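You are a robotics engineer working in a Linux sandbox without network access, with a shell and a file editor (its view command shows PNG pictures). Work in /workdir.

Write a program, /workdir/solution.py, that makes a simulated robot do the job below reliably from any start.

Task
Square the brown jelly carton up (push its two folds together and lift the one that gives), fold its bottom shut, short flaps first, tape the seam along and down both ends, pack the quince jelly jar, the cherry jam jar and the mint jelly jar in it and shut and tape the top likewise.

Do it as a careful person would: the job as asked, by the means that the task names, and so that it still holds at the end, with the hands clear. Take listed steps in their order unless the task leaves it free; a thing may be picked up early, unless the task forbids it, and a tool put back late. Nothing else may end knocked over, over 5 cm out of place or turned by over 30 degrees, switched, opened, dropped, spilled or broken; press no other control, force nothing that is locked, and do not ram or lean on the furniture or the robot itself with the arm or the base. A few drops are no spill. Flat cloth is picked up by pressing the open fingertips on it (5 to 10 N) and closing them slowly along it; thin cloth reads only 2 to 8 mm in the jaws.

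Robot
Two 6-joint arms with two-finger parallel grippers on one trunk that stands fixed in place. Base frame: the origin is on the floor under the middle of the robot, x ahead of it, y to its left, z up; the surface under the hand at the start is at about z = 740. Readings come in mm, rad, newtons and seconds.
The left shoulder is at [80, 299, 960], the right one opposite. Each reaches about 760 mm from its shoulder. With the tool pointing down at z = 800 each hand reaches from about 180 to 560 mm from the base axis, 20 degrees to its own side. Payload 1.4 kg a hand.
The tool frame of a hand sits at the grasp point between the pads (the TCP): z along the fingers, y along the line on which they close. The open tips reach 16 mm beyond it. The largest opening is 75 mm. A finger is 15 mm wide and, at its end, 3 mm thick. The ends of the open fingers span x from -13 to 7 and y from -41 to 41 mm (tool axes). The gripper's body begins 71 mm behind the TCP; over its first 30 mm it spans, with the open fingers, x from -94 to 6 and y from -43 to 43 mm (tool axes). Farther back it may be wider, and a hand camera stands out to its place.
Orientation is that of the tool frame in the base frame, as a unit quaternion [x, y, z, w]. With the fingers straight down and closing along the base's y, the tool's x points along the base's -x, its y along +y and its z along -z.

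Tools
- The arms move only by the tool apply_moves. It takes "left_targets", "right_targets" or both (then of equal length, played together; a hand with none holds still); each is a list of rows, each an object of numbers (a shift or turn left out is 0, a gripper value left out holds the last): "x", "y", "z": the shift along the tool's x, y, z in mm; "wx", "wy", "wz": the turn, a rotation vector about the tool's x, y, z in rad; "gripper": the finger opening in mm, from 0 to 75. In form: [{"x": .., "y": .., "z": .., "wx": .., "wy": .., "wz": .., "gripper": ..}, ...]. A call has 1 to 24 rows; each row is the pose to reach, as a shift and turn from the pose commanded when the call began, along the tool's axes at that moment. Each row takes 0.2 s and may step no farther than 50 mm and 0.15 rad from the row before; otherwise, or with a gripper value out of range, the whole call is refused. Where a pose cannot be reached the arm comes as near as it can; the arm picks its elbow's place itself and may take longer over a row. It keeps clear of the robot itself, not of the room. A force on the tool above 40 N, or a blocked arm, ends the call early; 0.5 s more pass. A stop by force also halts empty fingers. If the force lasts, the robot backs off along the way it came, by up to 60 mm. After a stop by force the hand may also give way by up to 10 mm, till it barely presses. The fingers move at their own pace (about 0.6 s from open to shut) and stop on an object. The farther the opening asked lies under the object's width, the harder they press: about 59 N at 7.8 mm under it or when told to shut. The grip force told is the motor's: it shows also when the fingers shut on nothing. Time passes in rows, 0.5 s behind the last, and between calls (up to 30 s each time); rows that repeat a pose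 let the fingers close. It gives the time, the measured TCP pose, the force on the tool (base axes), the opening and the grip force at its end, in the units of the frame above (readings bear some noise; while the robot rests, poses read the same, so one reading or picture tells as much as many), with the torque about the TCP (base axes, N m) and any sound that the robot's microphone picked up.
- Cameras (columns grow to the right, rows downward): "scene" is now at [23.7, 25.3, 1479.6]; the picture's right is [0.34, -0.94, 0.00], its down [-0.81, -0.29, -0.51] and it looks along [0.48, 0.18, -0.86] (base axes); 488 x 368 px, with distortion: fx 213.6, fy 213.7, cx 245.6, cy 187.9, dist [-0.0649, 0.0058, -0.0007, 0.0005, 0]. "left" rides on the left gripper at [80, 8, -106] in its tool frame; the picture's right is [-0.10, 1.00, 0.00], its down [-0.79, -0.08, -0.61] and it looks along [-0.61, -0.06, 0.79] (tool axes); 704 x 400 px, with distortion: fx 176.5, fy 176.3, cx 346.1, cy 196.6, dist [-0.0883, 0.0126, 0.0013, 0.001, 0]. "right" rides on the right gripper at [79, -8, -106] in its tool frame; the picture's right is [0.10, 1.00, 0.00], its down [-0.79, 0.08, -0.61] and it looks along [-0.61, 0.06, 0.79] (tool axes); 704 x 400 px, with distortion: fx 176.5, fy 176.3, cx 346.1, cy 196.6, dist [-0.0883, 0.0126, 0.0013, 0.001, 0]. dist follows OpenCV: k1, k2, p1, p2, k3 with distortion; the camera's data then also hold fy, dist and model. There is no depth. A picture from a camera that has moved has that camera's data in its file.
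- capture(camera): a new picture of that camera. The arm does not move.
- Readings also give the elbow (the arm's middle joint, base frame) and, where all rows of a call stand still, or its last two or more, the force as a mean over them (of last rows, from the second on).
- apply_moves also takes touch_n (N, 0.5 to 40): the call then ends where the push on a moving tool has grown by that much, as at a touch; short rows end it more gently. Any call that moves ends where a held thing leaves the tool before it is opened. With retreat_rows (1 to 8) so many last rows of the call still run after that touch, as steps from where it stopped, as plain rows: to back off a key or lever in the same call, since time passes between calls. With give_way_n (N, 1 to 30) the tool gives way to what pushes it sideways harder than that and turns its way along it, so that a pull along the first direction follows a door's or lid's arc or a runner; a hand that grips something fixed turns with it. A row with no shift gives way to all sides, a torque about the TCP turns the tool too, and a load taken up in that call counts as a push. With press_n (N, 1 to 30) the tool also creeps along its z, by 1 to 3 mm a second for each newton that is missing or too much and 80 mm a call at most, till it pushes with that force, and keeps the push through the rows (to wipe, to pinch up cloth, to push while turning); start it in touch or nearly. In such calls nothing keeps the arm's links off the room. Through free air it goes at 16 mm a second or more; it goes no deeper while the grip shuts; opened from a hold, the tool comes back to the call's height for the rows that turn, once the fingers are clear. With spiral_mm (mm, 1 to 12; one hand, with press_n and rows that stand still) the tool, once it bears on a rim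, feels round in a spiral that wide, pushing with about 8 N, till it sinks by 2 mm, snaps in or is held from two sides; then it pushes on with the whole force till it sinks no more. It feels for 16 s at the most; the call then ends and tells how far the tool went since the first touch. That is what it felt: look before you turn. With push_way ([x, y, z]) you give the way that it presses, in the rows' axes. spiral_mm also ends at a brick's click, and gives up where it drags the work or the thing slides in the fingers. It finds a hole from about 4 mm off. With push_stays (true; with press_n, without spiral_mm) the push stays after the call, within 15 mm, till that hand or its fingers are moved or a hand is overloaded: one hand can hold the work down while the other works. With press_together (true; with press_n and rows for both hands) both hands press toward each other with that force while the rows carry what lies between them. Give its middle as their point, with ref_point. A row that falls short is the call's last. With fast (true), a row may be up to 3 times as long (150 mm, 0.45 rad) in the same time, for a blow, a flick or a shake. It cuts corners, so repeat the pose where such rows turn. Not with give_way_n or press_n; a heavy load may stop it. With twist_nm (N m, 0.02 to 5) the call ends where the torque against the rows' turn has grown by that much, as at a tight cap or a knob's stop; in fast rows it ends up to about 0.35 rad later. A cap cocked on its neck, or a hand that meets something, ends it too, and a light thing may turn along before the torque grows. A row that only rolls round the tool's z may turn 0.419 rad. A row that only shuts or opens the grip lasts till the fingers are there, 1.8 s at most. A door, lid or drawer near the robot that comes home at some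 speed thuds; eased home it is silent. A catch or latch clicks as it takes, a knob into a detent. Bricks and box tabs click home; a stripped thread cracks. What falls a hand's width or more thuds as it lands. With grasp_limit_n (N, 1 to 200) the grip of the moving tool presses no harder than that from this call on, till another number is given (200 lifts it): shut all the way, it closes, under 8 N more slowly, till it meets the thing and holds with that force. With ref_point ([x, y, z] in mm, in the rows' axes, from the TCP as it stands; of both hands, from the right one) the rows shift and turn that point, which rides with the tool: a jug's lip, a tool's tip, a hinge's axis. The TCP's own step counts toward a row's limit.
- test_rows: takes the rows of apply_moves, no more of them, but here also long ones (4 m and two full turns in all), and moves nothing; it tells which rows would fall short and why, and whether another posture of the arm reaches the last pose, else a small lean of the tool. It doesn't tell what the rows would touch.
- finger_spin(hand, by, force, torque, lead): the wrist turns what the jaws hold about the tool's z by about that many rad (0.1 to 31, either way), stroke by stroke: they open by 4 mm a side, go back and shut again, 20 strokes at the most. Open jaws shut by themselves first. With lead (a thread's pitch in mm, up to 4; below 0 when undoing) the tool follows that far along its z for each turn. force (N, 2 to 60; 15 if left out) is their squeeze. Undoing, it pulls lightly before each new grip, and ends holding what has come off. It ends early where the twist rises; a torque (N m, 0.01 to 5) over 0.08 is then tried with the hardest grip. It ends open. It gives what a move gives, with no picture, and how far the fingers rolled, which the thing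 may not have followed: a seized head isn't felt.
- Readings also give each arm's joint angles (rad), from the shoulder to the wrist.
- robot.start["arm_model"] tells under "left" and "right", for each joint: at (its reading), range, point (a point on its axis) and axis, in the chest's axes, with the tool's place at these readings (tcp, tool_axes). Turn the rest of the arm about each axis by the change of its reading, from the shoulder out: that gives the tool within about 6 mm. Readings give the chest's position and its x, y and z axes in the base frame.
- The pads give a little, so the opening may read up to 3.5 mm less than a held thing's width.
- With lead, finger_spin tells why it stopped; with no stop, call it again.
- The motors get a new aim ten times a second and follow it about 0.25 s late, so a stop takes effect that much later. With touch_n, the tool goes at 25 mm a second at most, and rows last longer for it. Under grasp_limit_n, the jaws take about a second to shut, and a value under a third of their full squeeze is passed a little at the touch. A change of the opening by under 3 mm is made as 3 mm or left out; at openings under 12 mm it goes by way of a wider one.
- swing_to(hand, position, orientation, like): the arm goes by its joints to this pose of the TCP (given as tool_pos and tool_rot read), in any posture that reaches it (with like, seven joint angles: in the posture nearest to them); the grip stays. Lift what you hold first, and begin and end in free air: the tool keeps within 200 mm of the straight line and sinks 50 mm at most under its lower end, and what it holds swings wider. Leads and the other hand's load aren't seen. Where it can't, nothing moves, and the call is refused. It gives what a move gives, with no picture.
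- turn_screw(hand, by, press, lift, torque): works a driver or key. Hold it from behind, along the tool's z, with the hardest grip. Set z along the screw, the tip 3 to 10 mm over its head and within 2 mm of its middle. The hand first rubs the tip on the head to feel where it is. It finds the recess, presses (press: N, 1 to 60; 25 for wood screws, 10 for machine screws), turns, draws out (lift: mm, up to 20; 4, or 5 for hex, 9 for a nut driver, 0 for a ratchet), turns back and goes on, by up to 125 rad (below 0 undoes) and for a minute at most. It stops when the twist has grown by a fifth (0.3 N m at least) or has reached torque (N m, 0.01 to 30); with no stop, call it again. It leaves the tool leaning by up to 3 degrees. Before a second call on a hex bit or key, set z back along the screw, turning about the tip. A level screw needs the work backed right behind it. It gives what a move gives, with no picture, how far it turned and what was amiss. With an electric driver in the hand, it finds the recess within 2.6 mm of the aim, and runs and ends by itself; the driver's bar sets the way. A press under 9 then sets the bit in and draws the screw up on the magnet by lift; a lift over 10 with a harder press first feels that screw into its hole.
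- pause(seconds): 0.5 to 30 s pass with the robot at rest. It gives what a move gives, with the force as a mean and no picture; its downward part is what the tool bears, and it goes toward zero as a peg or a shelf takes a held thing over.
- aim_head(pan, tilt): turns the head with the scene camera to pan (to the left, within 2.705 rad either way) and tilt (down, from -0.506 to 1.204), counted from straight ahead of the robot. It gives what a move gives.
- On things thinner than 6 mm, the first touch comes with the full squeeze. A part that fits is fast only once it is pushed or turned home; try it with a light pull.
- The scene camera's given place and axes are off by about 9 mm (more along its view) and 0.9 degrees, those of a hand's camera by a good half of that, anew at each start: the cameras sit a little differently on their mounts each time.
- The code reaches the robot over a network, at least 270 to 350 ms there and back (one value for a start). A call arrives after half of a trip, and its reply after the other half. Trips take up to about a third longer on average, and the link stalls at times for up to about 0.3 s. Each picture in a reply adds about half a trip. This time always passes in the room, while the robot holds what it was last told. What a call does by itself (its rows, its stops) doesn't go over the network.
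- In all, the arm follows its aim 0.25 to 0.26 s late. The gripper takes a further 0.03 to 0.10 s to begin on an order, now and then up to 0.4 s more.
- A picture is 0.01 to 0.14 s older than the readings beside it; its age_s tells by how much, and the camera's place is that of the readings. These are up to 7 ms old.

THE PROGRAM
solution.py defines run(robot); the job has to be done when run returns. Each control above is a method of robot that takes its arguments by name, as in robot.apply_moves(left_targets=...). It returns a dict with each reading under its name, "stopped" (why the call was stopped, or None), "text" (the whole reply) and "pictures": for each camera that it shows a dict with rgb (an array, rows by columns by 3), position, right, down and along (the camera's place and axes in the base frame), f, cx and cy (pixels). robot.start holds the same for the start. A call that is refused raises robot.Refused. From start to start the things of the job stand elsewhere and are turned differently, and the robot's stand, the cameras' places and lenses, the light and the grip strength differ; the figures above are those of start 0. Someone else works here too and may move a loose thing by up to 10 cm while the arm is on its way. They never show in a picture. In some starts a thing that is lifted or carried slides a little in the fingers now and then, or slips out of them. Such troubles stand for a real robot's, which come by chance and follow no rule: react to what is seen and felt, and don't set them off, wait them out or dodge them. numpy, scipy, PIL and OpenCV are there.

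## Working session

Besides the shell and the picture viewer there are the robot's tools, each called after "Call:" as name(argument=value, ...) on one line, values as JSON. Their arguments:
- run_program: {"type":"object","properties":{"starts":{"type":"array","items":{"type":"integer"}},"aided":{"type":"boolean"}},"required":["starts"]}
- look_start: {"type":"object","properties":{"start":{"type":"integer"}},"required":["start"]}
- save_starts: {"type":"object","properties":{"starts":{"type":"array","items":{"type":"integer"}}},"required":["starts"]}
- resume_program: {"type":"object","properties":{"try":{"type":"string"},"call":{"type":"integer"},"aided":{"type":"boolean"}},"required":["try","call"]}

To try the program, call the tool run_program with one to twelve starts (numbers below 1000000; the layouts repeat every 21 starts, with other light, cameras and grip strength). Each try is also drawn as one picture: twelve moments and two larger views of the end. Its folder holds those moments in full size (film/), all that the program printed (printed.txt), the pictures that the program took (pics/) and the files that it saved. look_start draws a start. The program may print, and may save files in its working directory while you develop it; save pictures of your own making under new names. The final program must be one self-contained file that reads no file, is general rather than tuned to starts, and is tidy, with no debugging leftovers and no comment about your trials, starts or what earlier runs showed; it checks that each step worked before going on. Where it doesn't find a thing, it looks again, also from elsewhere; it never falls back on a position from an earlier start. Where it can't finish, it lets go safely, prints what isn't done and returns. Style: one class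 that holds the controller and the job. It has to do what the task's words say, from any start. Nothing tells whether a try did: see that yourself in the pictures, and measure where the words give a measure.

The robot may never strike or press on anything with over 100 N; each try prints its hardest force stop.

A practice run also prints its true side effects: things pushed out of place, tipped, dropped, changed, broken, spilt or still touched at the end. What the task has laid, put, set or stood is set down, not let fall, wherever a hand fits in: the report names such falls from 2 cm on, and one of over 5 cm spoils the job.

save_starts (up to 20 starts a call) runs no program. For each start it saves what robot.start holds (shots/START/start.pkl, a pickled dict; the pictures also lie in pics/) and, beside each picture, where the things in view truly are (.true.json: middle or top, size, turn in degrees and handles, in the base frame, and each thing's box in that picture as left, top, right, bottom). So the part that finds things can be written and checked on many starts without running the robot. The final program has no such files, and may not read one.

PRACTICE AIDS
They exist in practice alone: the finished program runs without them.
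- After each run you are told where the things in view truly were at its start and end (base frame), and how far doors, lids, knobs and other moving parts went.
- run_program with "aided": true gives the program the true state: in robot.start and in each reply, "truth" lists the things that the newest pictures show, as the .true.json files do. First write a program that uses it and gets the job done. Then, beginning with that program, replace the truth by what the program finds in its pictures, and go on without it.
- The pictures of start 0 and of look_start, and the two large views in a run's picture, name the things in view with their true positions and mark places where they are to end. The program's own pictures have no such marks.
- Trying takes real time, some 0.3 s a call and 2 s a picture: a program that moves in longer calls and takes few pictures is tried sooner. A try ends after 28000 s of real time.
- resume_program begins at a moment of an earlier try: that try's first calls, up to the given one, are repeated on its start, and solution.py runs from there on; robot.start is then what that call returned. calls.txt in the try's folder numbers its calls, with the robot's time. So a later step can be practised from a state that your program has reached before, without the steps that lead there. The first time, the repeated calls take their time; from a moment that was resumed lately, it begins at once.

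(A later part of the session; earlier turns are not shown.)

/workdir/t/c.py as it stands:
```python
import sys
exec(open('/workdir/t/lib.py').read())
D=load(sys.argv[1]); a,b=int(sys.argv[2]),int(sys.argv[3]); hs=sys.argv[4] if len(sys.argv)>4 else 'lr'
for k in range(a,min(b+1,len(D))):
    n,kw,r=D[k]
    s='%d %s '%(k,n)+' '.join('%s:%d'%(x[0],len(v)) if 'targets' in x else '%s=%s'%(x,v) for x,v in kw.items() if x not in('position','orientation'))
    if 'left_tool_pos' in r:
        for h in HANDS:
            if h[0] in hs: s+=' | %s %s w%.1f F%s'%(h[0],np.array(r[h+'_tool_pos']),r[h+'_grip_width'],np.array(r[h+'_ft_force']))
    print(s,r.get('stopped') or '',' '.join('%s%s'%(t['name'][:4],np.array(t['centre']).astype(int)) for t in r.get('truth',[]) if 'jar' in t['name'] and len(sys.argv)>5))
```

```bash
cd /workdir && cat runs/065_start0/log.txt | cut -c1-230 | head -n 135 | grep -v "^    #" | head -90
```

```text
== 0 find the carton call 0 t=0 cpu=1
  #6 measure scene 0.59 lying [ 569.3  154.1 -171.3    2. ] | true [562.1 149.1 737.4] -170.6 open 2 tilt 5 
  #6 measure scene 0.59 lying [ 569.3  154.1 -171.3    2. ] | true [562.1 149.1 737.4] -170.6 open 2 tilt 5 
  #8 measure left 0.82 lying [ 542.5  146.  -172.1    2. ] | true [562.1 149.1 737.4] -170.6 open 2 tilt 5 
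  #8 measure scene 0.67 lying [571.4 157.    8.6   2. ] | true [562.1 149.1 737.4] 9.4 open 2 tilt 5 
== 1 calibrate call 8 t=10 cpu=1
  #8 measure scene 0.67 lying [571.5 157.1   8.6   2. ] | true [562.1 149.1 737.4] 9.4 open 2 tilt 5 
  #32 measure scene 0.67 lying [571.7 156.7   8.6   2. ] | true [562.1 149.1 737.4] 9.4 open 2 tilt 5 
  #34 measure scene 1.00 lying [566.7 151.1   9.1   2. ] | true [562.1 149.1 737.4] 9.4 open 2 tilt 5 
  #62 measure scene 1.00 lying [566.7 151.2   9.1   2. ] | true [562.1 149.1 737.4] 9.4 open 2 tilt 5 
== 2 find the jars and the tape gun call 63 t=121 cpu=5
  #68 jars quin[375.6 410.2] cher[262. 196.] mint[480.5 -94. ] | quin[372 409 776] cher[264 201 776] mint[477 -93 776] blue[ 539 -306  769]y10
  #68 gun [ 546.4 -304.9  769. ] 11 0.9999999999999999 | quin[372 409 776] cher[264 201 776] mint[477 -93 776] blue[ 539 -306  769]y10
  site [0. 0. 0.]
== 3 find a place for the tape gun call 68 t=125 cpu=6
== 4 make room call 68 t=125 cpu=6
  #68 measure scene 1.00 lying [562.7 144.6   8.5   2. ] | true [562.1 149.1 737.4] 9.4 open 2 tilt 5 
  #68 jars quin[372.2 403.1] cher[262. 196.] mint[480.5 -94. ] | quin[372 409 776] cher[264 201 776] mint[477 -93 776] blue[ 539 -306  769]y10
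  #68 gun [ 546.4 -304.9  769. ] 11 0.9999999999999999 | quin[372 409 776] cher[264 201 776] mint[477 -93 776] blue[ 539 -306  769]y10
  #71 pick left [267.  201.2 785. ] z [0.0, -0.0, -1.0] | quin[372 409 776] cher[264 201 776] mint[477 -93 776] blue[ 539 -306  769]y10
    width 53.0
  #77 release left [240. 200. 785.] width 53.0
  #85 pick left [378.2 409.4 785. ] z [0.0, 0.0, -1.0] | quin[372 409 776] cher[238 200 776] mint[477 -93 776] blue[ 539 -306  769]y10
    width 53.3
  #91 release left [380. 500. 785.] width 53.3
  #99 pick right [476.9 -93.5 785. ] z [0.0, -0.0, -1.0] | quin[376 500 776] cher[238 200 776] mint[477 -93 776] blue[ 539 -306  769]y10
    width 53.3
  #105 release right [ 240. -260.  785.] width 53.0
  #112 measure scene 1.00 lying [562.5 145.    8.6   2. ] | true [561.8 146.7 747.3] 8.1 open 2 tilt 1 
  #119 measure scene 0.99 lying [443.8  -8.    2.9   2. ] | true [373.3  -9.1 803.6] 2.5 open 90 tilt 25 
  #119 jars quin[374.  491.6] cher[237.1 193.8] mint[ 238.5 -259. ] | quin[376 500 776] cher[238 200 776] mint[ 236 -258  776] blue[ 539 -306  769]y10
  #119 gun [ 546.4 -304.9  769. ] 11 0.9999999999999999 | quin[376 500 776] cher[238 200 776] mint[ 236 -258  776] blue[ 539 -306  769]y10
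  #122 measure scene 0.91 lying [444.   -8.3   3.    2. ] | true [441.   -6.1 747.3] 2.5 open 2 tilt 1 
  #129 measure scene 0.98 lying [423.8 -27.6 -50.3   2. ] | true [383.9 -20.2 721.5] -119.7 open 90 tilt 42 
  #129 jars quin[374.  491.6] cher[237.  193.8] mint[ 238.2 -259.2] | quin[376 500 776] cher[238 200 776] mint[ 236 -258  776] blue[ 539 -306  769]y10
  #129 gun [ 546.1 -304.9  769. ] 11 0.9999999999999999 | quin[376 500 776] cher[238 200 776] mint[ 236 -258  776] blue[ 539 -306  769]y10
  #132 measure scene 0.94 lying [423.5 -28.  -50.    2. ] | true [421.1 -25.3 747.3] -51.0 open 2 tilt 1 
  #139 measure scene 0.97 lying [426.6 -32.2 -88.3   2. ] | true [424.4 -29.8 746.5] -89.0 open 2 tilt 2 
  #139 jars quin[374.  491.6] cher[237.1 193.8] mint[ 238.2 -259.2] | quin[376 500 776] cher[238 200 776] mint[ 236 -258  776] blue[ 539 -306  769]y10
  #139 gun [ 546.4 -304.9  769. ] 11 0.9999999999999999 | quin[376 500 776] cher[238 200 776] mint[ 236 -258  776] blue[ 539 -306  769]y10
== 5 lay the tape gun ready call 139 t=255 cpu=11
  #139 gun [ 546.4 -304.9  769. ] 11 0.9999999999999999 | quin[376 500 776] cher[238 200 776] mint[ 236 -258  776] blue[ 539 -306  769]y10
  #143 pick right [ 498.9 -331.6  764. ] z [0.69, 0.13, -0.71] | quin[376 500 776] cher[238 200 776] mint[ 236 -258  776] blue[ 539 -306  769]y10
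    width 21.8
  #149 release right [ 577.  -487.7  764. ] width 21.8
== 6 calibrate there call 154 t=280 cpu=12
  #155 measure scene 0.97 lying [426.6 -32.2 -88.4   2. ] | true [424.3 -29.8 745.8] -89.1 open 2 tilt 1 
  #179 measure scene 0.97 lying [426.5 -32.2 -88.3   2. ] | true [424.3 -29.8 745.8] -89.1 open 2 tilt 1 
  #181 measure scene 0.97 lying [426.4 -31.  -88.4   2. ] | true [424.3 -29.8 745.8] -89.1 open 2 tilt 1 
  #206 measure scene 0.97 lying [426.4 -31.  -88.4   2. ] | true [424.3 -29.9 746.4] -89.1 open 2 tilt 1 
== 7 open the carton call 207 t=378 cpu=17
  #208 measure scene 0.97 lying [425.9 -30.  -88.5   2. ] | true [424.3 -29.9 746.4] -89.1 open 2 tilt 1 
  #208 jars quin[375.5 495.5] cher[237.5 196.8] mint[ 237.2 -257.2] | quin[376 500 776] cher[238 200 776] mint[ 236 -258  776] blue[ 593 -446  769]y44
  #208 gun [ 597.2 -441.2  769. ] 45 1.0 | quin[376 500 776] cher[238 200 776] mint[ 236 -258  776] blue[ 593 -446  769]y44
  #208 measure scene 0.97 lying [425.9 -30.  -88.5   2. ] | true [424.3 -29.9 746.4] -89.1 open 2 tilt 1 
  #208 jars quin[375.5 495.5] cher[237.5 196.8] mint[ 237.2 -257.2] | quin[376 500 776] cher[238 200 776] mint[ 236 -258  776] blue[ 593 -446  769]y44
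  #208 gun [ 597.2 -441.2  769. ] 45 1.0 | quin[376 500 776] cher[238 200 776] mint[ 236 -258  776] blue[ 593 -446  769]y44
  #211 measure scene 0.97 lying [425.9 -30.  -88.5   2. ] | true [424.4 -30.3 746.8] -89.1 open 2 tilt 0 
   !! #213 apply_moves stopped in row 5 (left hand): the force on the tool passed its limit at 40 N (the readings are from after the stop); the commanded pose is now the measured one ['stopped in row 5 (left hand): the force on th
TROUBLE #213 stopped in row 5 (left hand): the force on the tool passed its limit at 40 N (the readings are from after the stop); the commanded pose is now the measured one ['pop_open:1399', 'move:845', 'play:1846', 'play:829']
  #221 measure scene 0.97 lying [426.4 -15.5 -88.5   2. ] | true [424.8 -15.9 746.8] -89.1 open 2 tilt 0 
  #221 jars quin[375.  495.2] cher[237.5 196.8] mint[ 237.2 -257.2] | quin[376 500 776] cher[238 200 776] mint[ 236 -258  776] blue[ 593 -446  769]y44
  #221 gun [ 597.2 -441.2  769. ] 45 1.0 | quin[376 500 776] cher[238 200 776] mint[ 236 -258  776] blue[ 593 -446  769]y44
  #221 measure scene 0.97 lying [426.3 -15.4 -88.5   2. ] | true [424.8 -15.9 746.8] -89.1 open 2 tilt 0 
  #221 jars quin[375.  495.2] cher[237.5 196.8] mint[ 237.2 -257.2] | quin[376 500 776] cher[238 200 776] mint[ 236 -258  776] blue[ 593 -446  769]y44
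  #221 gun [ 597.2 -441.2  769. ] 45 1.0 | quin[376 500 776] cher[238 200 776] mint[ 236 -258  776] blue[ 593 -446  769]y44
  #224 measure scene 0.92 lying [425.8 -14.1 -88.    2. ] | true [424.8 -15.9 746.8] -89.1 open 2 tilt 0 
  #231 measure scene 0.97 lying [426.1 -15.8 -88.5   2. ] | true [424.8 -16.2 746.8] -89.1 open 2 tilt 0 
  #231 jars quin[375.  495.2] cher[237.5 196.8] mint[ 237.2 -257. ] | quin[376 500 776] cher[238 200 776] mint[ 236 -258  776] blue[ 593 -446  769]y44
  #231 gun [ 597.2 -441.2  769. ] 45 1.0 | quin[376 500 776] cher[238 200 776] mint[ 236 -258  776] blue[ 593 -446  769]y44
  #234 measure scene 0.92 lying [425.6 -14.6 -88.    2. ] | true [424.7 -16.1 746.8] -89.1 open 2 tilt 1 
  #241 measure scene 0.97 lying [425.7 -16.1 -88.6   2. ] | true [424.2 -16.3 746.8] -89.2 open 2 tilt 0 
  #241 jars quin[375.  495.2] cher[237.5 196.8] mint[ 237.2 -257. ] | quin[376 500 776] cher[238 200 776] mint[ 236 -258  776] blue[ 593 -446  769]y44
  #241 gun [ 597.2 -441.2  769. ] 45 1.0 | quin[376 500 776] cher[238 200 776] mint[ 236 -258  776] blue[ 593 -446  769]y44
  #244 measure scene 0.92 lying [425.2 -14.9 -88.1   2. ] | true [424.3 -16.4 746.8] -89.2 open 2 tilt 0 
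  #251 measure scene 0.97 lying [425.7 -17.2 -89.    2. ] | true [424.4 -17.6 746.8] -89.7 open 2 tilt 0 
  #251 jars quin[375.  495.2] cher[237.5 196.8] mint[ 237.2 -257. ] | quin[376 500 776] cher[238 200 776] mint[ 236 -258  776] blue[ 593 -446  769]y44
  #251 gun [ 597.2 -441.2  769. ] 45 1.0 | quin[376 500 776] cher[238 200 776] mint[ 236 -258  776] blue[ 593 -446  769]y44
  #254 measure scene 0.91 lying [425.1 -16.1 -88.5   2. ] | true [424.2 -17.5 746.8] -89.6 open 2 tilt 0 
  #261 measure scene 0.97 lying [425.4 -17.7 -89.3   2. ] | true [423.8 -18.1 746.8] -90.1 open 2 tilt 0 
  #261 jars quin[375.  495.2] cher[237.5 196.8] mint[ 237.2 -257.2] | quin[376 500 776] cher[238 200 776] mint[ 236 -258  776] blue[ 593 -446  769]y44
  #261 gun [ 597.3 -440.9  769. ] 45 1.0 | quin[376 500 776] cher[238 200 776] mint[ 236 -258  776] blue[ 593 -446  769]y44
  #264 measure scene 0.95 lying [425.  -16.4 -88.8   2. ] | true [424.  -18.1 746.8] -90.0 open 2 tilt 0 
  #271 measure scene 0.97 lying [424.5 -18.5 -89.4   2. ] | true [422.8 -19.1 746.8] -90.1 open 2 tilt 0 
  #271 jars quin[375.2 495.4] cher[237.5 196.8] mint[ 237.2 -257.2] | quin[376 500 776] cher[238 200 776] mint[ 236 -258  776] blue[ 593 -446  769]y44
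  #271 gun [ 597.2 -441.2  769. ] 45 1.0 | quin[376 500 776] cher[238 200 776] mint[ 236 -258  776] blue[ 593 -446  769]y44
```

View /workdir/runs/065_start0/film.png

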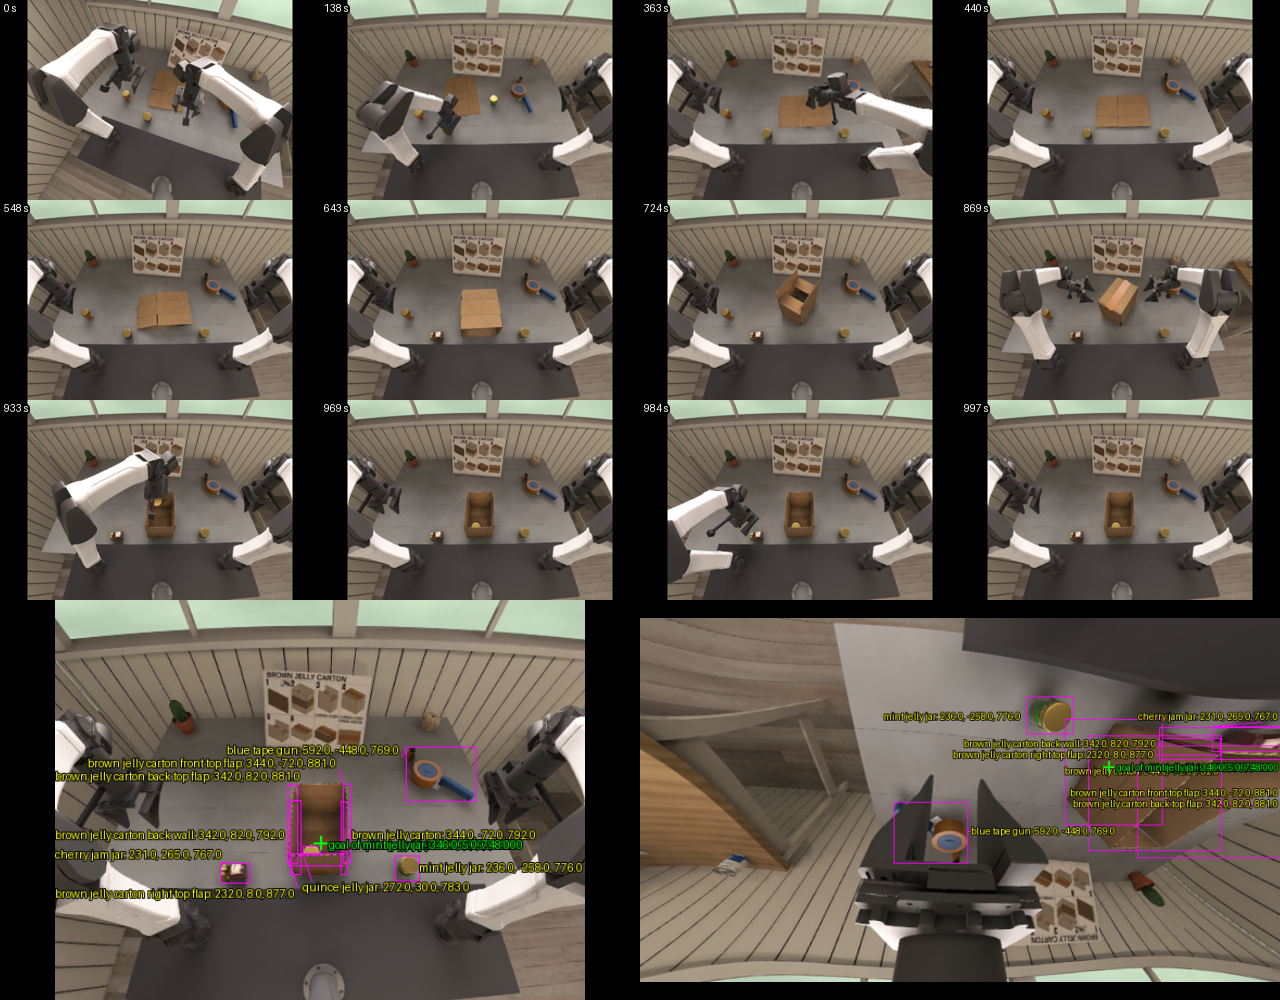

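```bash
cd /workdir && python3 t/c.py 065_start0 205 350 lr j | cut -c1-260 | grep -v "capture\|pause" | awk 'NR<8 || NR>44' | head -80
```

```text
205 apply_moves r:18 | l [283.2 429.3 997.8] w74.9 F[ 0.8  1.2 -0.2] | r [ 283.  -436.5  996.7] w74.9 F[-1.5  1.8 -1.8]  quin[376 500 776] cher[238 200 776] mint[ 236 -258  776]
207 apply_moves r:1 | l [283.2 429.3 997.9] w74.9 F[0.5 0.2 0.7] | r [ 282.1 -434.7  996.9] w74.9 F[ 1.6 -0.1  0.8]  quin[376 500 776] cher[238 200 776] mint[ 236 -258  776]
209 apply_moves l:9 | l [421.9 187.6 795.3] w0.0 F[0.3 0.2 2.1] | r [ 281.6 -435.   996.9] w74.9 F[ 1.3 -1.  -0.3]  quin[376 500 776] cher[238 200 776] mint[ 236 -258  776]
210 apply_moves r:8 | l [422.4 188.3 795.6] w0.0 F[ 0.1 -0.4  1.7] | r [ 429.8 -250.1  802.3] w0.0 F[-6.7  1.2  1.8]  quin[376 500 776] cher[238 200 776] mint[ 236 -258  776]
212 apply_moves l:6 r:6 | l [419.9 187.7 755. ] w0.0 F[-2.6  0.3  3. ] | r [ 428.7 -250.5  759.9] w0.0 F[-2.   0.5  0.5]  quin[376 500 776] cher[238 200 776] mint[ 236 -258  776]
213 apply_moves l:5 r:5 | l [423.6 173.3 759.8] w0.0 F[1.  0.2 0. ] | r [ 426.5 -230.1  755.4] w0.0 F[-0.4  0.7  0.3] stopped in row 5 (left hand): the force on the tool passed its limit at 40 N (the readings are from after the stop); the commanded pose is now
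214 apply_moves l:1 r:1 | l [423.5 173.4 759.5] w0.0 F[0.7 0.1 0.8] | r [ 426.5 -230.   755.5] w0.0 F[ 0.3 -0.7  0.4]  quin[376 500 776] cher[238 200 776] mint[ 236 -258  776]
260 apply_moves r:9 | l [284.2 427.2 996.5] w0.0 F[ 0.8  0.5 -1.4] | r [ 280.8 -436.3  995.5] w0.0 F[-0.1  0.6 -1.8]  cher[238 200 776] mint[ 236 -258  776]
262 apply_moves l:10 | l [419.3 121.9 812.7] w0.0 F[-3.8  2.7  0.4] | r [ 281.2 -436.5  995.3] w0.0 F[ 1.2  0.4 -0.4]  quin[376 500 776] cher[238 200 776] mint[ 236 -258  776]
263 apply_moves r:10 | l [419.3 122.  812.9] w0.0 F[ 0.2 -0.5  0.8] | r [ 420.5 -152.7  812.9] w0.0 F[ 4.6  1.5 -0.9]  quin[376 500 776] cher[238 200 776] mint[ 236 -258  776]
265 apply_moves l:2 r:2 | l [420.5 119.5 776.7] w0.0 F[ 0.  -0.5  2.3] | r [ 419.4 -152.8  776.7] w0.0 F[1.5 1.3 0.5]  cher[238 200 776] mint[ 236 -258  776]
266 apply_moves l:4 r:4 | l [420.1 120.1 765.7] w0.0 F[ 4.  -1.8  7. ] | r [ 419.5 -153.   766.7] w0.0 F[-2.  -0.3 12.8]  cher[238 200 776] mint[ 236 -258  776]
267 apply_moves l:6 r:6 | l [418.8 118.2 764. ] w0.0 F[0.4 1.6 8.8] | r [ 419.7 -155.7  767.8] w0.0 F[-1.6  1.4 10.1]  cher[238 200 776] mint[ 236 -258  776]
268 apply_moves l:3 r:3 | l [416.  113.7 809.7] w0.0 F[ 1.   0.  -1.6] | r [ 411.4 -159.6  810.2] w0.0 F[ 0.3  1.4 -1.9]  cher[238 200 776] mint[ 236 -258  776]
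269 apply_moves l:11 | l [281.7 428.4 997. ] w0.0 F[5.  0.7 1.1] | r [ 411.5 -159.7  809.9] w0.0 F[ 0.5  1.2 -1.5]  cher[238 200 776] mint[ 236 -258  776]
270 apply_moves r:9 | l [281.9 428.  997.4] w0.0 F[ 0.2  0.5 -0.9] | r [ 280.5 -433.9  999.3] w0.0 F[ 3.5 -1.9  2. ]  cher[238 200 776] mint[ 236 -258  776]
272 apply_moves l:9 | l [424.5 198.8 797.9] w0.0 F[1.4 0.9 1.4] | r [ 280.2 -434.1  999.3] w0.0 F[ 0.3 -0.1 -0.6]  quin[376 500 776] cher[238 200 776] mint[ 236 -258  776]
273 apply_moves r:8 | l [424.3 199.6 797.6] w0.0 F[ 0.3 -0.2 -0.1] | r [ 424.9 -239.1  800.5] w0.0 F[-3.9  0.7  2.2]  quin[376 500 776] cher[238 200 776] mint[ 236 -258  776]
275 apply_moves l:6 r:6 | l [423.1 199.9 755.8] w0.0 F[-0.1  0.6  2.1] | r [ 423.7 -238.7  759.9] w0.0 F[-0.2  0.   1.3]  quin[376 500 776] cher[238 200 776] mint[ 236 -258  776]
276 apply_moves l:6 r:6 | l [422.5 178.  755.8] w0.0 F[1.7 9.9 2.7] | r [ 420.8 -211.3  760.3] w0.0 F[  4.8 -11.4  -4.1]  quin[376 500 776] cher[238 200 776] mint[ 236 -258  776]
277 apply_moves l:19 r:19 | l [419.5 170.5 754.9] w0.0 F[-1.2 -0.4  1.2] | r [ 425.9 -117.9  894. ] w0.0 F[ 5.5 -5.   0.6]  quin[376 500 776] cher[238 200 776] mint[ 236 -258  776]
278 apply_moves l:4 r:4 | l [419.9 174.8 754.6] w0.0 F[-2.3 -2.3  2.5] | r [ 424.8 -202.4  814.2] w0.0 F[-5.8  2.4  2.1]  quin[376 500 776] cher[238 200 776] mint[ 236 -258  776]
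279 apply_moves l:2 r:2 | l [421.2 209.  807.9] w0.0 F[ 2.1  0.7 -2.4] | r [ 424.7 -232.4  867.8] w0.0 F[-1.8  0.9  0. ]  quin[376 500 776] cher[238 200 776] mint[ 236 -258  776]
280 apply_moves l:9 | l [283.6 427.  994.9] w0.0 F[ 0.5 -1.2 -2.4] | r [ 424.8 -232.2  867.9] w0.0 F[ 0.2 -0.3  0.2]  quin[376 500 776] cher[238 200 776] mint[ 236 -258  776]
281 apply_moves r:7 | l [284.  426.8 994.7] w0.0 F[ 1.   0.2 -0.1] | r [ 282.8 -432.2  996.2] w0.0 F[-0.6  1.4 -0.8]  quin[376 500 776] cher[238 200 776] mint[ 236 -258  776]
283 apply_moves l:1 r:1 | l [283.9 426.9 994.7] w0.0 F[ 0.1 -0.1 -0.1] | r [ 282.5 -431.7  996.3] w0.0 F[-0.5  0.  -0.4]  quin[376 500 776] cher[238 200 776] mint[ 236 -258  776]
285 apply_moves l:9 | l [408.6 194.  794.2] w0.0 F[-1.6 -0.2  2.1] | r [ 282.4 -431.8  996.3] w0.0 F[-0.5  0.1  0.2]  quin[376 500 776] cher[238 200 776] mint[ 236 -258  776]
286 apply_moves r:8 | l [408.3 193.6 794.4] w0.0 F[0.7 0.4 1. ] | r [ 417.5 -246.6  798.9] w0.0 F[-2.7  0.5  1.1]  quin[376 500 776] cher[238 200 776] mint[ 236 -258  776]
288 apply_moves l:6 r:6 | l [406.7 193.  755. ] w0.0 F[-3.3 -0.9  2. ] | r [ 417.  -245.6  760.2] w0.0 F[-1.1  0.3  0.8]  quin[376 500 776] cher[238 200 776] mint[ 236 -258  776]
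289 apply_moves l:6 r:6 | l [408.  174.1 757. ] w0.0 F[ 2.  12.9  0.3] | r [ 414.2 -218.7  759.7] w0.0 F[  1.9 -11.1   0.2]  quin[376 500 776] cher[238 200 776] mint[ 236 -258  776]
290 apply_moves l:19 r:19 | l [408.5 174.1 754.6] w0.0 F[-1.3  1.2  2.4] | r [ 415.2 -126.4  898.1] w0.0 F[ 2.  -4.7  2.9]  quin[376 500 776] cher[238 200 776] mint[ 236 -258  776]
291 apply_moves l:4 r:4 | l [409.1 174.8 754.7] w0.0 F[-0.2  1.9  2. ] | r [ 418.3 -209.1  818.7] w0.0 F[ 3.6 -2.9 -0.6]  quin[376 500 776] cher[238 200 776] mint[ 236 -258  776]
292 apply_moves l:2 r:2 | l [408.1 203.8 808.2] w0.0 F[-0.2  0.3 -0.4] | r [ 417.8 -239.5  868.9] w0.0 F[ 5.8 -2.7 -1.7]  quin[376 500 776] cher[238 200 776] mint[ 236 -258  776]
293 apply_moves l:9 | l [280.8 427.1 995.6] w0.0 F[ 0.6 -0.7 -1.9] | r [ 417.9 -239.1  869.1] w0.0 F[ 1.  -0.5 -1. ]  quin[376 500 776] cher[238 200 776] mint[ 236 -258  776]
294 apply_moves r:7 | l [281.3 427.  995.5] w0.0 F[ 0.  -0.3 -0.3] | r [ 283.7 -432.7  995.7] w0.0 F[ 3.5 -0.6 -0.2]  quin[376 500 776] cher[238 200 776] mint[ 236 -258  776]
296 apply_moves l:1 r:1 | l [281.3 427.1 995.6] w0.0 F[-0.5 -0.6 -0.9] | r [ 283.5 -432.1  995.3] w0.0 F[ 1.3 -0.6  0.5]  quin[376 500 776] cher[238 200 776] mint[ 236 -258  776]
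298 apply_moves l:9 | l [410.5 195.  795.3] w0.0 F[ 3.   1.9 -0.5] | r [ 283.4 -432.1  995.3] w0.0 F[1.7 0.2 1.2]  quin[376 500 776] cher[238 200 776] mint[ 236 -258  776]
299 apply_moves r:8 | l [410.2 194.2 795.3] w0.0 F[-0.1  0.3  0.1] | r [ 424.4 -232.   859.9] w0.0 F[-4.4  0.5  1.5]  quin[376 500 776] cher[238 200 776] mint[ 236 -258  776]
301 apply_moves l:6 r:6 | l [408.  194.5 755.6] w0.0 F[-0.4 -0.2  1.1] | r [ 424.2 -231.6  820. ] w0.0 F[-2.6  0.1 -0.6]  quin[376 500 776] cher[238 200 776] mint[ 236 -258  776]
302 apply_moves l:5 r:5 | l [410.3 174.6 756.1] w0.0 F[-1.4  8.   3.9] | r [ 420.6 -201.2  826.5] w0.0 F[-5.2 -4.4  3.5]  quin[376 500 776] cher[238 200 776] mint[ 236 -258  776]
303 apply_moves l:20 r:20 | l [407.2 167.  754.5] w0.0 F[-0.8 -3.   3.3] | r [ 420.  -121.5  888.8] w0.0 F[ 1.3 -1.6 -0.8]  quin[376 500 776] cher[238 200 776] mint[ 236 -258  776]
304 apply_moves l:4 r:4 | l [407.3 169.5 754.2] w0.0 F[ 0.5 -1.7  1. ] | r [ 423.5 -205.8  816.9] w0.0 F[-4.   1.7  1.7]  quin[376 500 776] cher[238 200 776] mint[ 236 -258  776]
305 apply_moves l:2 r:2 | l [409.8 203.7 809.8] w0.0 F[-0.8 -1.3 -0.6] | r [ 425.2 -238.1  868.9] w0.0 F[-0.3  0.5 -1.4]  quin[376 500 776] cher[238 200 776] mint[ 236 -258  776]
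306 apply_moves l:9 | l [283.  428.  995.5] w0.0 F[2.2 0.9 0.8] | r [ 425.1 -238.1  869.1] w0.0 F[-0.2  0.  -1.4]  quin[376 500 776] cher[238 200 776] mint[ 236 -258  776]
307 apply_moves r:7 | l [283.4 428.2 995.3] w0.0 F[ 0.2 -0.2  0.1] | r [ 281.6 -431.5  996.8] w0.0 F[ 5.4 -1.8  2. ]  quin[376 500 776] cher[238 200 776] mint[ 236 -258  776]
309 apply_moves l:10 | l [358.9 189.6 791.2] w0.0 F[-3.7 -2.1  2.2] | r [ 281.3 -431.1  996.6] w0.0 F[ 1.6  0.3 -0.2]  quin[376 500 776] cher[238 200 776] mint[ 236 -258  776]
310 apply_moves r:9 | l [359.1 190.  791. ] w0.0 F[-1.5 -0.5  1.1] | r [ 384.6 -238.5  842.4] w23.9 F[-4.7  2.9  2.4]  quin[376 500 776] cher[238 200 776] mint[ 236 -258  776]
312 apply_moves l:7 r:7 | l [359.4 170.4 754.5] w0.0 F[-0.3  1.4 -0.2] | r [ 379.  -185.3  824.7] w23.9 F[ 1.   0.  -0.3]  quin[376 500 776] cher[238 200 776] mint[ 236 -258  776]
313 apply_moves r:10 | l [360.3 173.4 753.5] w0.0 F[ 0.7  2.  -0.1] | r [372.1 -34.  901.5] w23.9 F[-0.4 -1.3  4. ]  quin[376 500 776] cher[238 200 776] mint[ 236 -258  776]
314 apply_moves l:7 | l [346.3 357.3 825.7] w0.0 F[-3.9 -3.4 -1. ] | r [372.1 -34.  901.4] w23.9 F[-1.1 -1.8  2.6]  quin[376 500 776] cher[238 200 776] mint[ 236 -258  776]
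315 apply_moves r:6 | l [346.5 357.1 825.9] w0.0 F[-0.8 -0.4 -0.3] | r [365.8  40.6 865.8] w23.7 F[-3.7 -7.6 12.7]  quin[376 500 776] cher[231 265 767] mint[ 236 -258  776]
316 apply_moves r:9 | l [346.6 357.  825.9] w0.0 F[ 0.3  0.6 -0.5] | r [ 379.9 -124.8  932.6] w23.9 F[-1.5  0.4 -0.7]  quin[376 500 776] cher[231 265 767] mint[ 236 -258  776]
317 apply_moves l:5 | l [283.6 428.1 996.8] w0.0 F[-0.6 -1.2 -2.1] | r [ 380.  -124.6  932.6] w23.9 F[-0.7 -0.1 -0.8]  quin[376 500 776] cher[231 265 767] mint[ 236 -258  776]
318 apply_moves r:9 | l [284.  427.8 996.7] w0.0 F[ 0.   0.3 -0.9] | r [ 281.5 -432.5  998.6] w23.9 F[-4.8  1.9 -3.1]  quin[376 500 776] cher[231 265 767] mint[ 236 -258  776]
320 apply_moves l:1 r:1 | l [283.9 428.  996.7] w0.0 F[ 0.2 -0.3 -0.3] | r [ 281.5 -433.2  998.9] w23.9 F[-0.2 -0.1 -0.9]  quin[376 500 776] cher[231 265 767] mint[ 236 -258  776]
326 apply_moves l:14 | l [329.2 241.2 986.8] w74.4 F[-0.1 -1.4 -1.1] | r [ 281.5 -433.3  999.1] w23.9 F[ 0.4 -0.2 -1. ]  quin[376 500 776] cher[231 265 767] mint[ 236 -258  776]
329 apply_moves l:20 | l [366.8 270.5 921. ] w74.4 F[-1.1 -0.1  0.8] | r [ 281.6 -433.3  999.3] w23.9 F[-0.7  0.2  0. ]  quin[376 500 776] cher[231 265 767] mint[ 236 -258  776]
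330 apply_moves l:6 | l [409.  303.5 900.6] w74.4 F[-0.3  0.   1.2] | r [ 281.6 -433.3  999.3] w23.9 F[ 0.3  0.2 -0.1]  quin[376 500 776] cher[231 265 767] mint[ 236 -258  776]
333 apply_moves l:18 | l [282.4 426.8 995.8] w74.4 F[-0.1  0.2 -2.9] | r [ 281.6 -433.4  999.4] w23.9 F[ 0.   0.1 -0.7]  quin[376 500 776] cher[231 265 767] mint[ 236 -258  776]
335 apply_moves l:10 | l [358.7 179.9 789.1] w0.0 F[0.1 2.3 1.7] | r [ 281.7 -433.3  999.4] w23.9 F[-0.2 -0.1 -0.9]  quin[376 500 776] cher[231 265 767] mint[ 236 -258  776]
336 apply_moves r:8 | l [358.7 180.1 789.2] w0.0 F[-0.6  0.3  0.7] | r [ 381.6 -161.6  934.6] w23.9 F[ 1.6 -0.3  0.7]  quin[376 500 776] cher[231 265 767] mint[ 236 -258  776]
338 apply_moves l:7 r:7 | l [360.7 158.5 753.6] w0.0 F[ 0.4  0.3 -2.9] | r [ 378.3 -119.   901.5] w23.9 F[-1.5  0.4  1.1]  quin[376 500 776] cher[231 265 767] mint[ 236 -258  776]
339 apply_moves r:9 | l [360.5 158.7 753.3] w0.0 F[ 0.4  0.9 -0.1] | r [372.1 -44.2 899.1] w24.2 F[-0.2 -1.   4.2]  quin[376 500 776] cher[231 265 767] mint[ 236 -258  776]
340 apply_moves l:7 | l [348.7 344.4 826.2] w0.0 F[-0.4 -0.6 -1.9] | r [372.1 -44.2 899.5] w24.2 F[-0.5  0.3  3.3]  quin[376 500 776] cher[231 265 767] mint[ 236 -258  776]
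341 apply_moves r:6 | l [348.7 344.3 826.1] w0.0 F[ 0.3 -0.6 -0.2] | r [369.1  38.  865.1] w23.9 F[-4.6 -8.5 16. ]  quin[376 500 776] cher[231 265 767] mint[ 236 -258  776]
342 apply_moves r:9 | l [348.8 344.3 826.1] w0.0 F[ 0.2 -0.1 -0.5] | r [ 378.3 -135.1  932.5] w23.9 F[-1.4  0.1 -1.2]  quin[376 500 776] cher[231 265 767] mint[ 236 -258  776]
343 apply_moves l:5 | l [283.3 425.5 995.6] w0.0 F[ 0.6  0.1 -1.7] | r [ 378.5 -134.6  932.9] w23.9 F[-0.3  0.6 -1. ]  quin[376 500 776] cher[231 265 767] mint[ 236 -258  776]
344 apply_moves r:8 | l [283.5 425.1 995.5] w0.0 F[-0.3  0.8 -0.5] | r [ 280.6 -434.1  996.1] w23.9 F[ 2.6 -1.1  0.4]  quin[376 500 776] cher[231 265 767] mint[ 236 -258  776]
346 apply_moves l:19 | l [352.8 165.4 831.3] w60.1 F[-1.1 -1.5 -4.8] | r [ 280.8 -434.5  996.1] w23.9 F[ 0.   0.6 -0.5]  quin[376 500 776] cher[231 265 767] mint[ 236 -258  776]
347 apply_moves r:20 | l [352.1 165.  831.1] w60.1 F[ 0.2 -0.1 -0.5] | r [ 363.4 -152.6  840.6] w59.8 F[ 1.4 -1.3  1.9]  quin[376 500 776] cher[231 265 767] mint[ 236 -258  776]
349 apply_moves l:6 r:6 | l [347.  136.5 806.7] w60.1 F[-0.2  9.6 -1.1] | r [ 361.1 -122.6  824.9] w59.8 F[ -0.6 -10.8   4.3]  quin[376 500 776] cher[231 265 767] mint[ 236 -258  776]
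350 apply_moves l:20 r:20 | l [390.2 129.7 911.2] w60.1 F[-3.4  3.9  0.3] | r [ 388.6 -129.6  912.2] w59.8 F[ 3.6 -8.8 -2. ]  quin[376 500 776] cher[231 265 767] mint[ 236 -258  776]
```

```bash
cd /workdir && awk '/== 7 open/,/== 10/' runs/065_start0/log.txt | grep -v "jars quin\| gun \[" | cut -c1-200 | tail -n 95
```

```text
  #261 measure scene 0.97 lying [425.4 -17.7 -89.3   2. ] | true [423.8 -18.1 746.8] -90.1 open 2 tilt 0 
    #262 l [421. 117. 815.] lag [-2.  1.  0.] true [424.  -18.1 746.8] -90.0 open 2 tilt 0 
    #263 r [ 423. -153.  815.] lag [-1.  0.  0.] true [424.  -18.1 746.8] -90.0 open 2 tilt 0 
  #264 measure scene 0.95 lying [425.  -16.4 -88.8   2. ] | true [424.  -18.1 746.8] -90.0 open 2 tilt 0 
    #265 l [421. 117. 777.] lag [ 0. -1.  3.] r [ 423. -153.  777.] lag [-2.  0.  2.] true [424.  -18.1 746.8] -90.0 open 2 tilt 0 
    #266 l [421. 117. 765.] lag [ 2. -1.  6.] r [ 423. -153.  765.] lag [-1.  0.  6.] true [423.8 -18.  746.9] -89.9 open 2 tilt 1 
    #267 l [416. 107. 765.] lag [6. 9. 3.] r [ 414. -163.  765.] lag [9. 9. 7.] true [424.1 -18.  746.8] -89.8 open 2 tilt 0 
    #268 l [416. 107. 815.] lag [ 1.  4. -2.] r [ 414. -163.  815.] lag [-2.  3. -3.] true [423.  -19.1 746.8] -90.0 open 2 tilt 0 
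    #269 l [ 280.  430. 1000.] lag [-0.  1. -1.] true [423.  -19.1 746.8] -90.0 open 2 tilt 0 
    #270 r [ 280. -430. 1000.] lag [-1. -1.  1.] true [422.8 -19.1 746.8] -90.1 open 2 tilt 0 
  #271 measure scene 0.97 lying [424.5 -18.5 -89.4   2. ] | true [422.8 -19.1 746.8] -90.1 open 2 tilt 0 
    #272 l [422. 198. 792.] lag [ 1. -0.  4.] true [423.  -19.1 746.8] -90.0 open 2 tilt 0 
    #273 r [ 427. -235.  799.] lag [-1. -1.  1.] true [423.  -19.1 746.8] -90.0 open 2 tilt 0 
  #274 measure scene 0.97 lying [424.4 -18.5 -89.4   2. ] | true [423.  -19.1 746.8] -90.0 open 2 tilt 0 
    #275 l [422. 198. 752.] lag [-0.  1.  2.] r [ 427. -235.  758.] lag [-1. -0.  2.] true [423.  -19.1 746.8] -90.0 open 2 tilt 0 
    #276 l [422. 180. 752.] lag [-0. -1.  2.] r [ 427. -217.  757.] lag [-3.  8.  2.] true [421.7 -17.9 750. ] -90.4 open 2 tilt 1 
    #277 l [422. 180. 752.] lag [ -4. -11.   2.] r [ 426. -118.  884.] lag [-0.  4.  7.] true [413.5   1.7 846.6] -88.2 open 2 tilt 33 
    #278 l [422. 180. 752.] lag [-4. -8.  2.] r [ 426. -200.  814.] lag [-1.  1. -2.] true [412. -22. 785.] -88.9 open 2 tilt 12 
    #279 l [422. 210. 808.] lag [-2. -3. -2.] r [ 427. -231.  870.] lag [-2.  3. -4.] true [411.6 -25.3 746.8] -89.1 open 2 tilt 0 
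    #280 l [ 280.  430. 1000.] lag [ 2. -1. -4.] true [411.6 -25.3 746.8] -89.1 open 2 tilt 0 
    #281 r [ 280. -430. 1000.] lag [ 3.  1. -2.] true [411.6 -25.2 746.8] -89.0 open 2 tilt 0 
  #282 measure scene 0.97 lying [411.8 -24.2 -88.8   3.8] | true [411.6 -25.2 746.8] -89.0 open 2 tilt 0 
TROUBLE #282 the carton stays flat ['pop_open:1410']
    #283 l [ 280.  430. 1000.] lag [ 2. -2. -4.] r [ 280. -430. 1000.] lag [ 2.  1. -2.] true [411.6 -25.2 746.8] -89.0 open 2 tilt 0 
  #284 measure scene 0.98 lying [413.3 -24.9 -88.6   2. ] | true [411.6 -25.2 746.8] -89.0 open 2 tilt 0 
  #284 measure scene 0.98 lying [413.3 -24.9 -88.6   2. ] | true [411.6 -25.2 746.8] -89.0 open 2 tilt 0 
    #285 l [408. 191. 792.] lag [-0.  2.  1.] true [411.6 -25.3 746.8] -89.1 open 2 tilt 0 
    #286 r [ 419. -241.  799.] lag [-0. -2. -1.] true [411.6 -25.3 746.8] -89.1 open 2 tilt 0 
  #287 measure scene 0.98 lying [413.4 -25.  -88.6   2. ] | true [411.6 -25.3 746.8] -89.1 open 2 tilt 0 
    #288 l [408. 191. 752.] lag [-3.  1.  1.] r [ 419. -241.  758.] lag [-0. -1.  2.] true [411.6 -25.3 746.8] -89.1 open 2 tilt 0 
    #289 l [409. 173. 752.] lag [-1.  2.  3.] r [ 418. -223.  757.] lag [-2.  6.  1.] true [411.6 -21.1 746.8] -89.0 open 2 tilt 1 
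    #290 l [409. 173. 752.] lag [-0. -0.  2.] r [ 416. -125.  884.] lag [-1.  2. 12.] true [412.2  24.7 814. ] -88.1 open 69 tilt 0 
    #291 l [409. 173. 752.] lag [-1. -1.  2.] r [ 418. -206.  814.] lag [2. 1. 3.] true [413.5 -16.4 775.2] -88.1 open 24 tilt 0 
    #292 l [408. 204. 808.] lag [-1. -1. -1.] r [ 418. -237.  870.] lag [-1.  1. -2.] true [413.5 -17.4 772.8] -88.2 open 22 tilt 0 
    #293 l [ 280.  430. 1000.] lag [-2. -1. -2.] true [413.5 -17.4 772.8] -88.2 open 22 tilt 0 
    #294 r [ 280. -430. 1000.] lag [ 3.  1. -3.] true [413.3 -17.5 772.7] -88.2 open 22 tilt 1 
  #295 measure scene 0.96 lying [416.3 -16.9 -87.9  23.4] | true [413.3 -17.5 772.7] -88.2 open 22 tilt 1 
TROUBLE #295 the carton stays flat ['pop_open:1410']
    #296 l [ 280.  430. 1000.] lag [-1. -2. -2.] r [ 280. -430. 1000.] lag [ 3.  1. -3.] true [413.3 -17.5 772.7] -88.2 open 22 tilt 1 
  #297 measure scene 0.96 lying [416.8 -17.2 -87.9  22.8] | true [413.3 -17.5 772.7] -88.2 open 22 tilt 1 
    #298 l [409. 193. 792.] lag [0. 1. 2.] true [413.5 -17.4 772.8] -88.2 open 22 tilt 0 
    #299 r [ 424. -226.  859.] lag [ 1. -3. -0.] true [413.5 -17.4 772.8] -88.2 open 22 tilt 0 
  #300 measure scene 0.96 lying [416.9 -17.3 -88.   22.6] | true [413.5 -17.4 772.8] -88.2 open 22 tilt 0 
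    #301 l [409. 193. 752.] lag [-3.  1.  2.] r [ 424. -227.  817.] lag [ 1. -1.  2.] true [413.5 -17.4 772.8] -88.2 open 22 tilt 0 
    #302 l [410. 175. 752.] lag [-0.  0.  2.] r [ 424. -210.  810.] lag [-2. 12. 15.] true [413.7 -11.9 779.7] -87.9 open 28 tilt 0 
    #303 l [410. 175. 752.] lag [ -4. -10.   1.] r [ 421. -123.  884.] lag [-2.  5.  2.] true [363.3  11.3 833.3] -87.0 open 56 tilt 11 fb=1
    #304 l [410. 175. 752.] lag [-4. -9.  2.] r [ 423. -204.  814.] lag [1. 2. 1.] true [366.7 -22.3 785.3] -86.4 open 33 tilt 0 fb=1
    #305 l [409. 206. 808.] lag [-0. -4. -0.] r [ 425. -235.  870.] lag [ 1.  1. -2.] true [366.7 -22.3 785.3] -86.4 open 33 tilt 0 fb=1
    #306 l [ 280.  430. 1000.] lag [ 1. -1. -3.] true [366.7 -22.3 785.3] -86.4 open 33 tilt 0 fb=1
    #307 r [ 280. -430. 1000.] lag [ 1.  2. -2.] true [366.9 -22.2 785.9] -86.4 open 33 tilt 0 
  #308 measure scene 0.96 lying [371.  -22.3 -86.3  32.9] | true [366.9 -22.2 785.9] -86.4 open 33 tilt 0 
== 8 square it up call 308 t=571 cpu=26
  #308 measure scene 0.96 lying [371.  -22.4 -86.3  32.6] | true [366.9 -22.2 785.9] -86.4 open 33 tilt 0 
    #309 l [357. 189. 787.] lag [ 1. -1.  2.] true [366.7 -22.3 785.3] -86.4 open 33 tilt 0 fb=1
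    #310 r [ 385. -233.  839.] lag [-1. -1.  2.] true [366.7 -22.3 785.3] -86.4 open 33 tilt 0 fb=1
  #311 measure scene 0.97 lying [370.9 -22.6 -86.3  32.6] | true [366.7 -22.3 785.3] -86.4 open 33 tilt 0 fb=1
    #312 l [359. 168. 752.] lag [-0.  1.  0.] r [ 381. -180.  824.] lag [-2. -1. -2.] true [366.5 -19.4 781.7] -86.4 open 30 tilt 0 fb=1
    #313 r [372. -34. 897.] lag [-0.  3.  3.] true [365.6  67.  817.8] -86.7 open 104 tilt 1 fb=1
    #314 l [346. 359. 827.] lag [-2. -0. -3.] true [365.4  67.1 816.3] -86.7 open 103 tilt 0 fb=1
    #315 r [366.  50. 842.] lag [  1. -10.  24.] true [363.  101.1 796.1] -86.5 open 135 tilt 0 fb=1 lb=1
    #316 r [ 377. -122.  933.] lag [ 1. -1. -4.] true [364.6  16.4 817.5] -86.8 open 79 tilt 0 fb=1 lb=1
    #317 l [ 280.  430. 1000.] lag [ 2. -0. -1.] true [364.6  15.4 817.5] -86.8 open 79 tilt 0 fb=1 lb=1
    #318 r [ 280. -430. 1000.] lag [1. 1. 0.] true [364.7  15.5 817.5] -86.8 open 79 tilt 0 lb=1
  #319 measure scene 0.88 lying [368.4  14.1 -86.5  78.4] | true [364.7  15.5 817.5] -86.8 open 79 tilt 0 lb=1
TROUBLE #319 the carton springs back ['square_up:1442']
    #320 l [ 280.  430. 1000.] lag [ 2. -1. -1.] r [ 280. -430. 1000.] lag [ 1. -0.  1.] true [364.7  15.5 817.5] -86.8 open 79 tilt 0 lb=1
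  #321 measure scene 0.86 lying [368.5  13.8 -86.5  78.7] | true [364.7  15.5 817.5] -86.8 open 79 tilt 0 lb=1
    #326 l [325. 240. 985.] lag [-1.  1. -0.] true [364.6  15.2 817.6] -86.9 open 79 tilt 0 fb=1 lb=1
    #330 l [407. 304. 901.] lag [ 1. -1.  2.] true [364.6  15.2 817.4] -86.9 open 79 tilt 0 fb=1 lb=1
    #333 l [ 280.  430. 1000.] lag [ 1. -2. -3.] true [364.7  15.1 817.5] -87.0 open 79 tilt 0 lb=1
    #335 l [358. 177. 787.] lag [-1.  2. -0.] true [364.6  15.2 817.6] -86.9 open 79 tilt 0 fb=1 lb=1
    #336 r [ 379. -158.  930.] lag [ 2. -1.  2.] true [364.6  15.2 817.6] -86.9 open 79 tilt 0 fb=1 lb=1
  #337 measure scene 0.82 lying [368.5  13.3 -86.4  78.9] | true [364.6  15.2 817.6] -86.9 open 79 tilt 0 fb=1 lb=1
    #338 l [360. 156. 752.] lag [1. 1. 0.] r [ 376. -115.  895.] lag [ 1. -1.  4.] true [364.6  15.2 817.6] -86.9 open 79 tilt 0 fb=1 lb=1
    #339 r [372. -47. 897.] lag [-1.  4. -0.] true [362.7  51.2 815.6] -86.9 open 106 tilt 0 fb=1 lb=1
    #340 l [348. 347. 827.] lag [-1. -2. -3.] true [362.7  51.2 815.6] -86.9 open 106 tilt 0 fb=1 lb=1
    #341 r [367.  44. 834.] lag [ 3. -6. 32.] true [363.2  98.2 796.6] -86.9 open 135 tilt 0 fb=1 lb=1
    #342 r [ 378. -134.  933.] lag [-1.  2. -4.] true [362.5   8.9 818.6] -87.7 open 85 tilt 0 fb=1 lb=1
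    #343 l [ 280.  430. 1000.] lag [ 1. -3. -2.] true [362.5   8.  818.6] -87.7 open 85 tilt 0 fb=1 lb=1
    #344 r [ 280. -430. 1000.] lag [ 0. -1. -3.] true [362.4   8.  818.6] -87.7 open 85 tilt 0 lb=1
  #345 measure scene 0.94 lying [366.5   7.2 -87.4  85.6] | true [362.4   8.  818.6] -87.7 open 85 tilt 0 lb=1
== 9 turn it bottom up call 345 t=643 cpu=29
  #345 measure scene 0.95 lying [366.7   7.1 -87.4  85.5] | true [362.4   8.  818.6] -87.7 open 85 tilt 0 lb=1
    #346 l [354. 163. 838.] lag [-0.  3. -1.] true [362.5   8.  818.6] -87.7 open 85 tilt 0 fb=1 lb=1
    #347 r [ 368. -149.  838.] lag [ 2. -2.  0.] true [362.5   8.  818.6] -87.7 open 85 tilt 0 fb=1 lb=1
  #348 measure scene 0.94 lying [366.7   6.7 -87.4  85.8] | true [362.5   8.  818.6] -87.7 open 85 tilt 0 fb=1 lb=1
  LIMIT -0.01 left 3 [355.3 136.4 816.4]
    #349 l [357. 136. 821.] lag [ -9.   0. -11.] r [ 369. -122.  821.] lag [0. 2. 2.] true [361.4   7.6 818.6] -87.3 open 89 tilt 0 fb=1 lb=1
    #351 l [393. 129. 885.] lag [ 0. -1. -1.] r [ 393. -129.  885.] lag [-0.  2.  2.] true [395.4  -0.6 879. ] -93.3 open 95 tilt 5 fb=1 lb=1
    #352 l [393. 129. 868.] lag [ 2. -2.  9.] r [ 393. -129.  868.] lag [-2.  1.  6.] true [394.8  -1.5 869.3] -94.1 open 94 tilt 1 fb=1 lb=1
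    #353 l [392. 155. 872.] lag [-1. -1. -1.] r [ 392. -155.  872.] lag [-1.  1. -2.] true [394.9  -1.7 866.3] -94.3 open 94 tilt 0 fb=1 lb=1
    #354 l [ 280.  430. 1000.] lag [ 1. -2. -2.] true [394.9  -1.7 866.3] 85.7 open 94 tilt 0 fb=1 lb=1
    #355 r [ 280. -430. 1000.] lag [ 1. -1. -2.] true [394.3  -1.6 866.4] 85.7 open 94 tilt 0 fb=1 lb=1
  #356 measure scene 0.98 stilted [396.   -1.7  86.1  86.1] | true [394.3  -1.6 866.4] 85.7 open 94 tilt 0 fb=1 lb=1
== 10 fold the bottom's short flaps call 356 t=674 cpu=29
```

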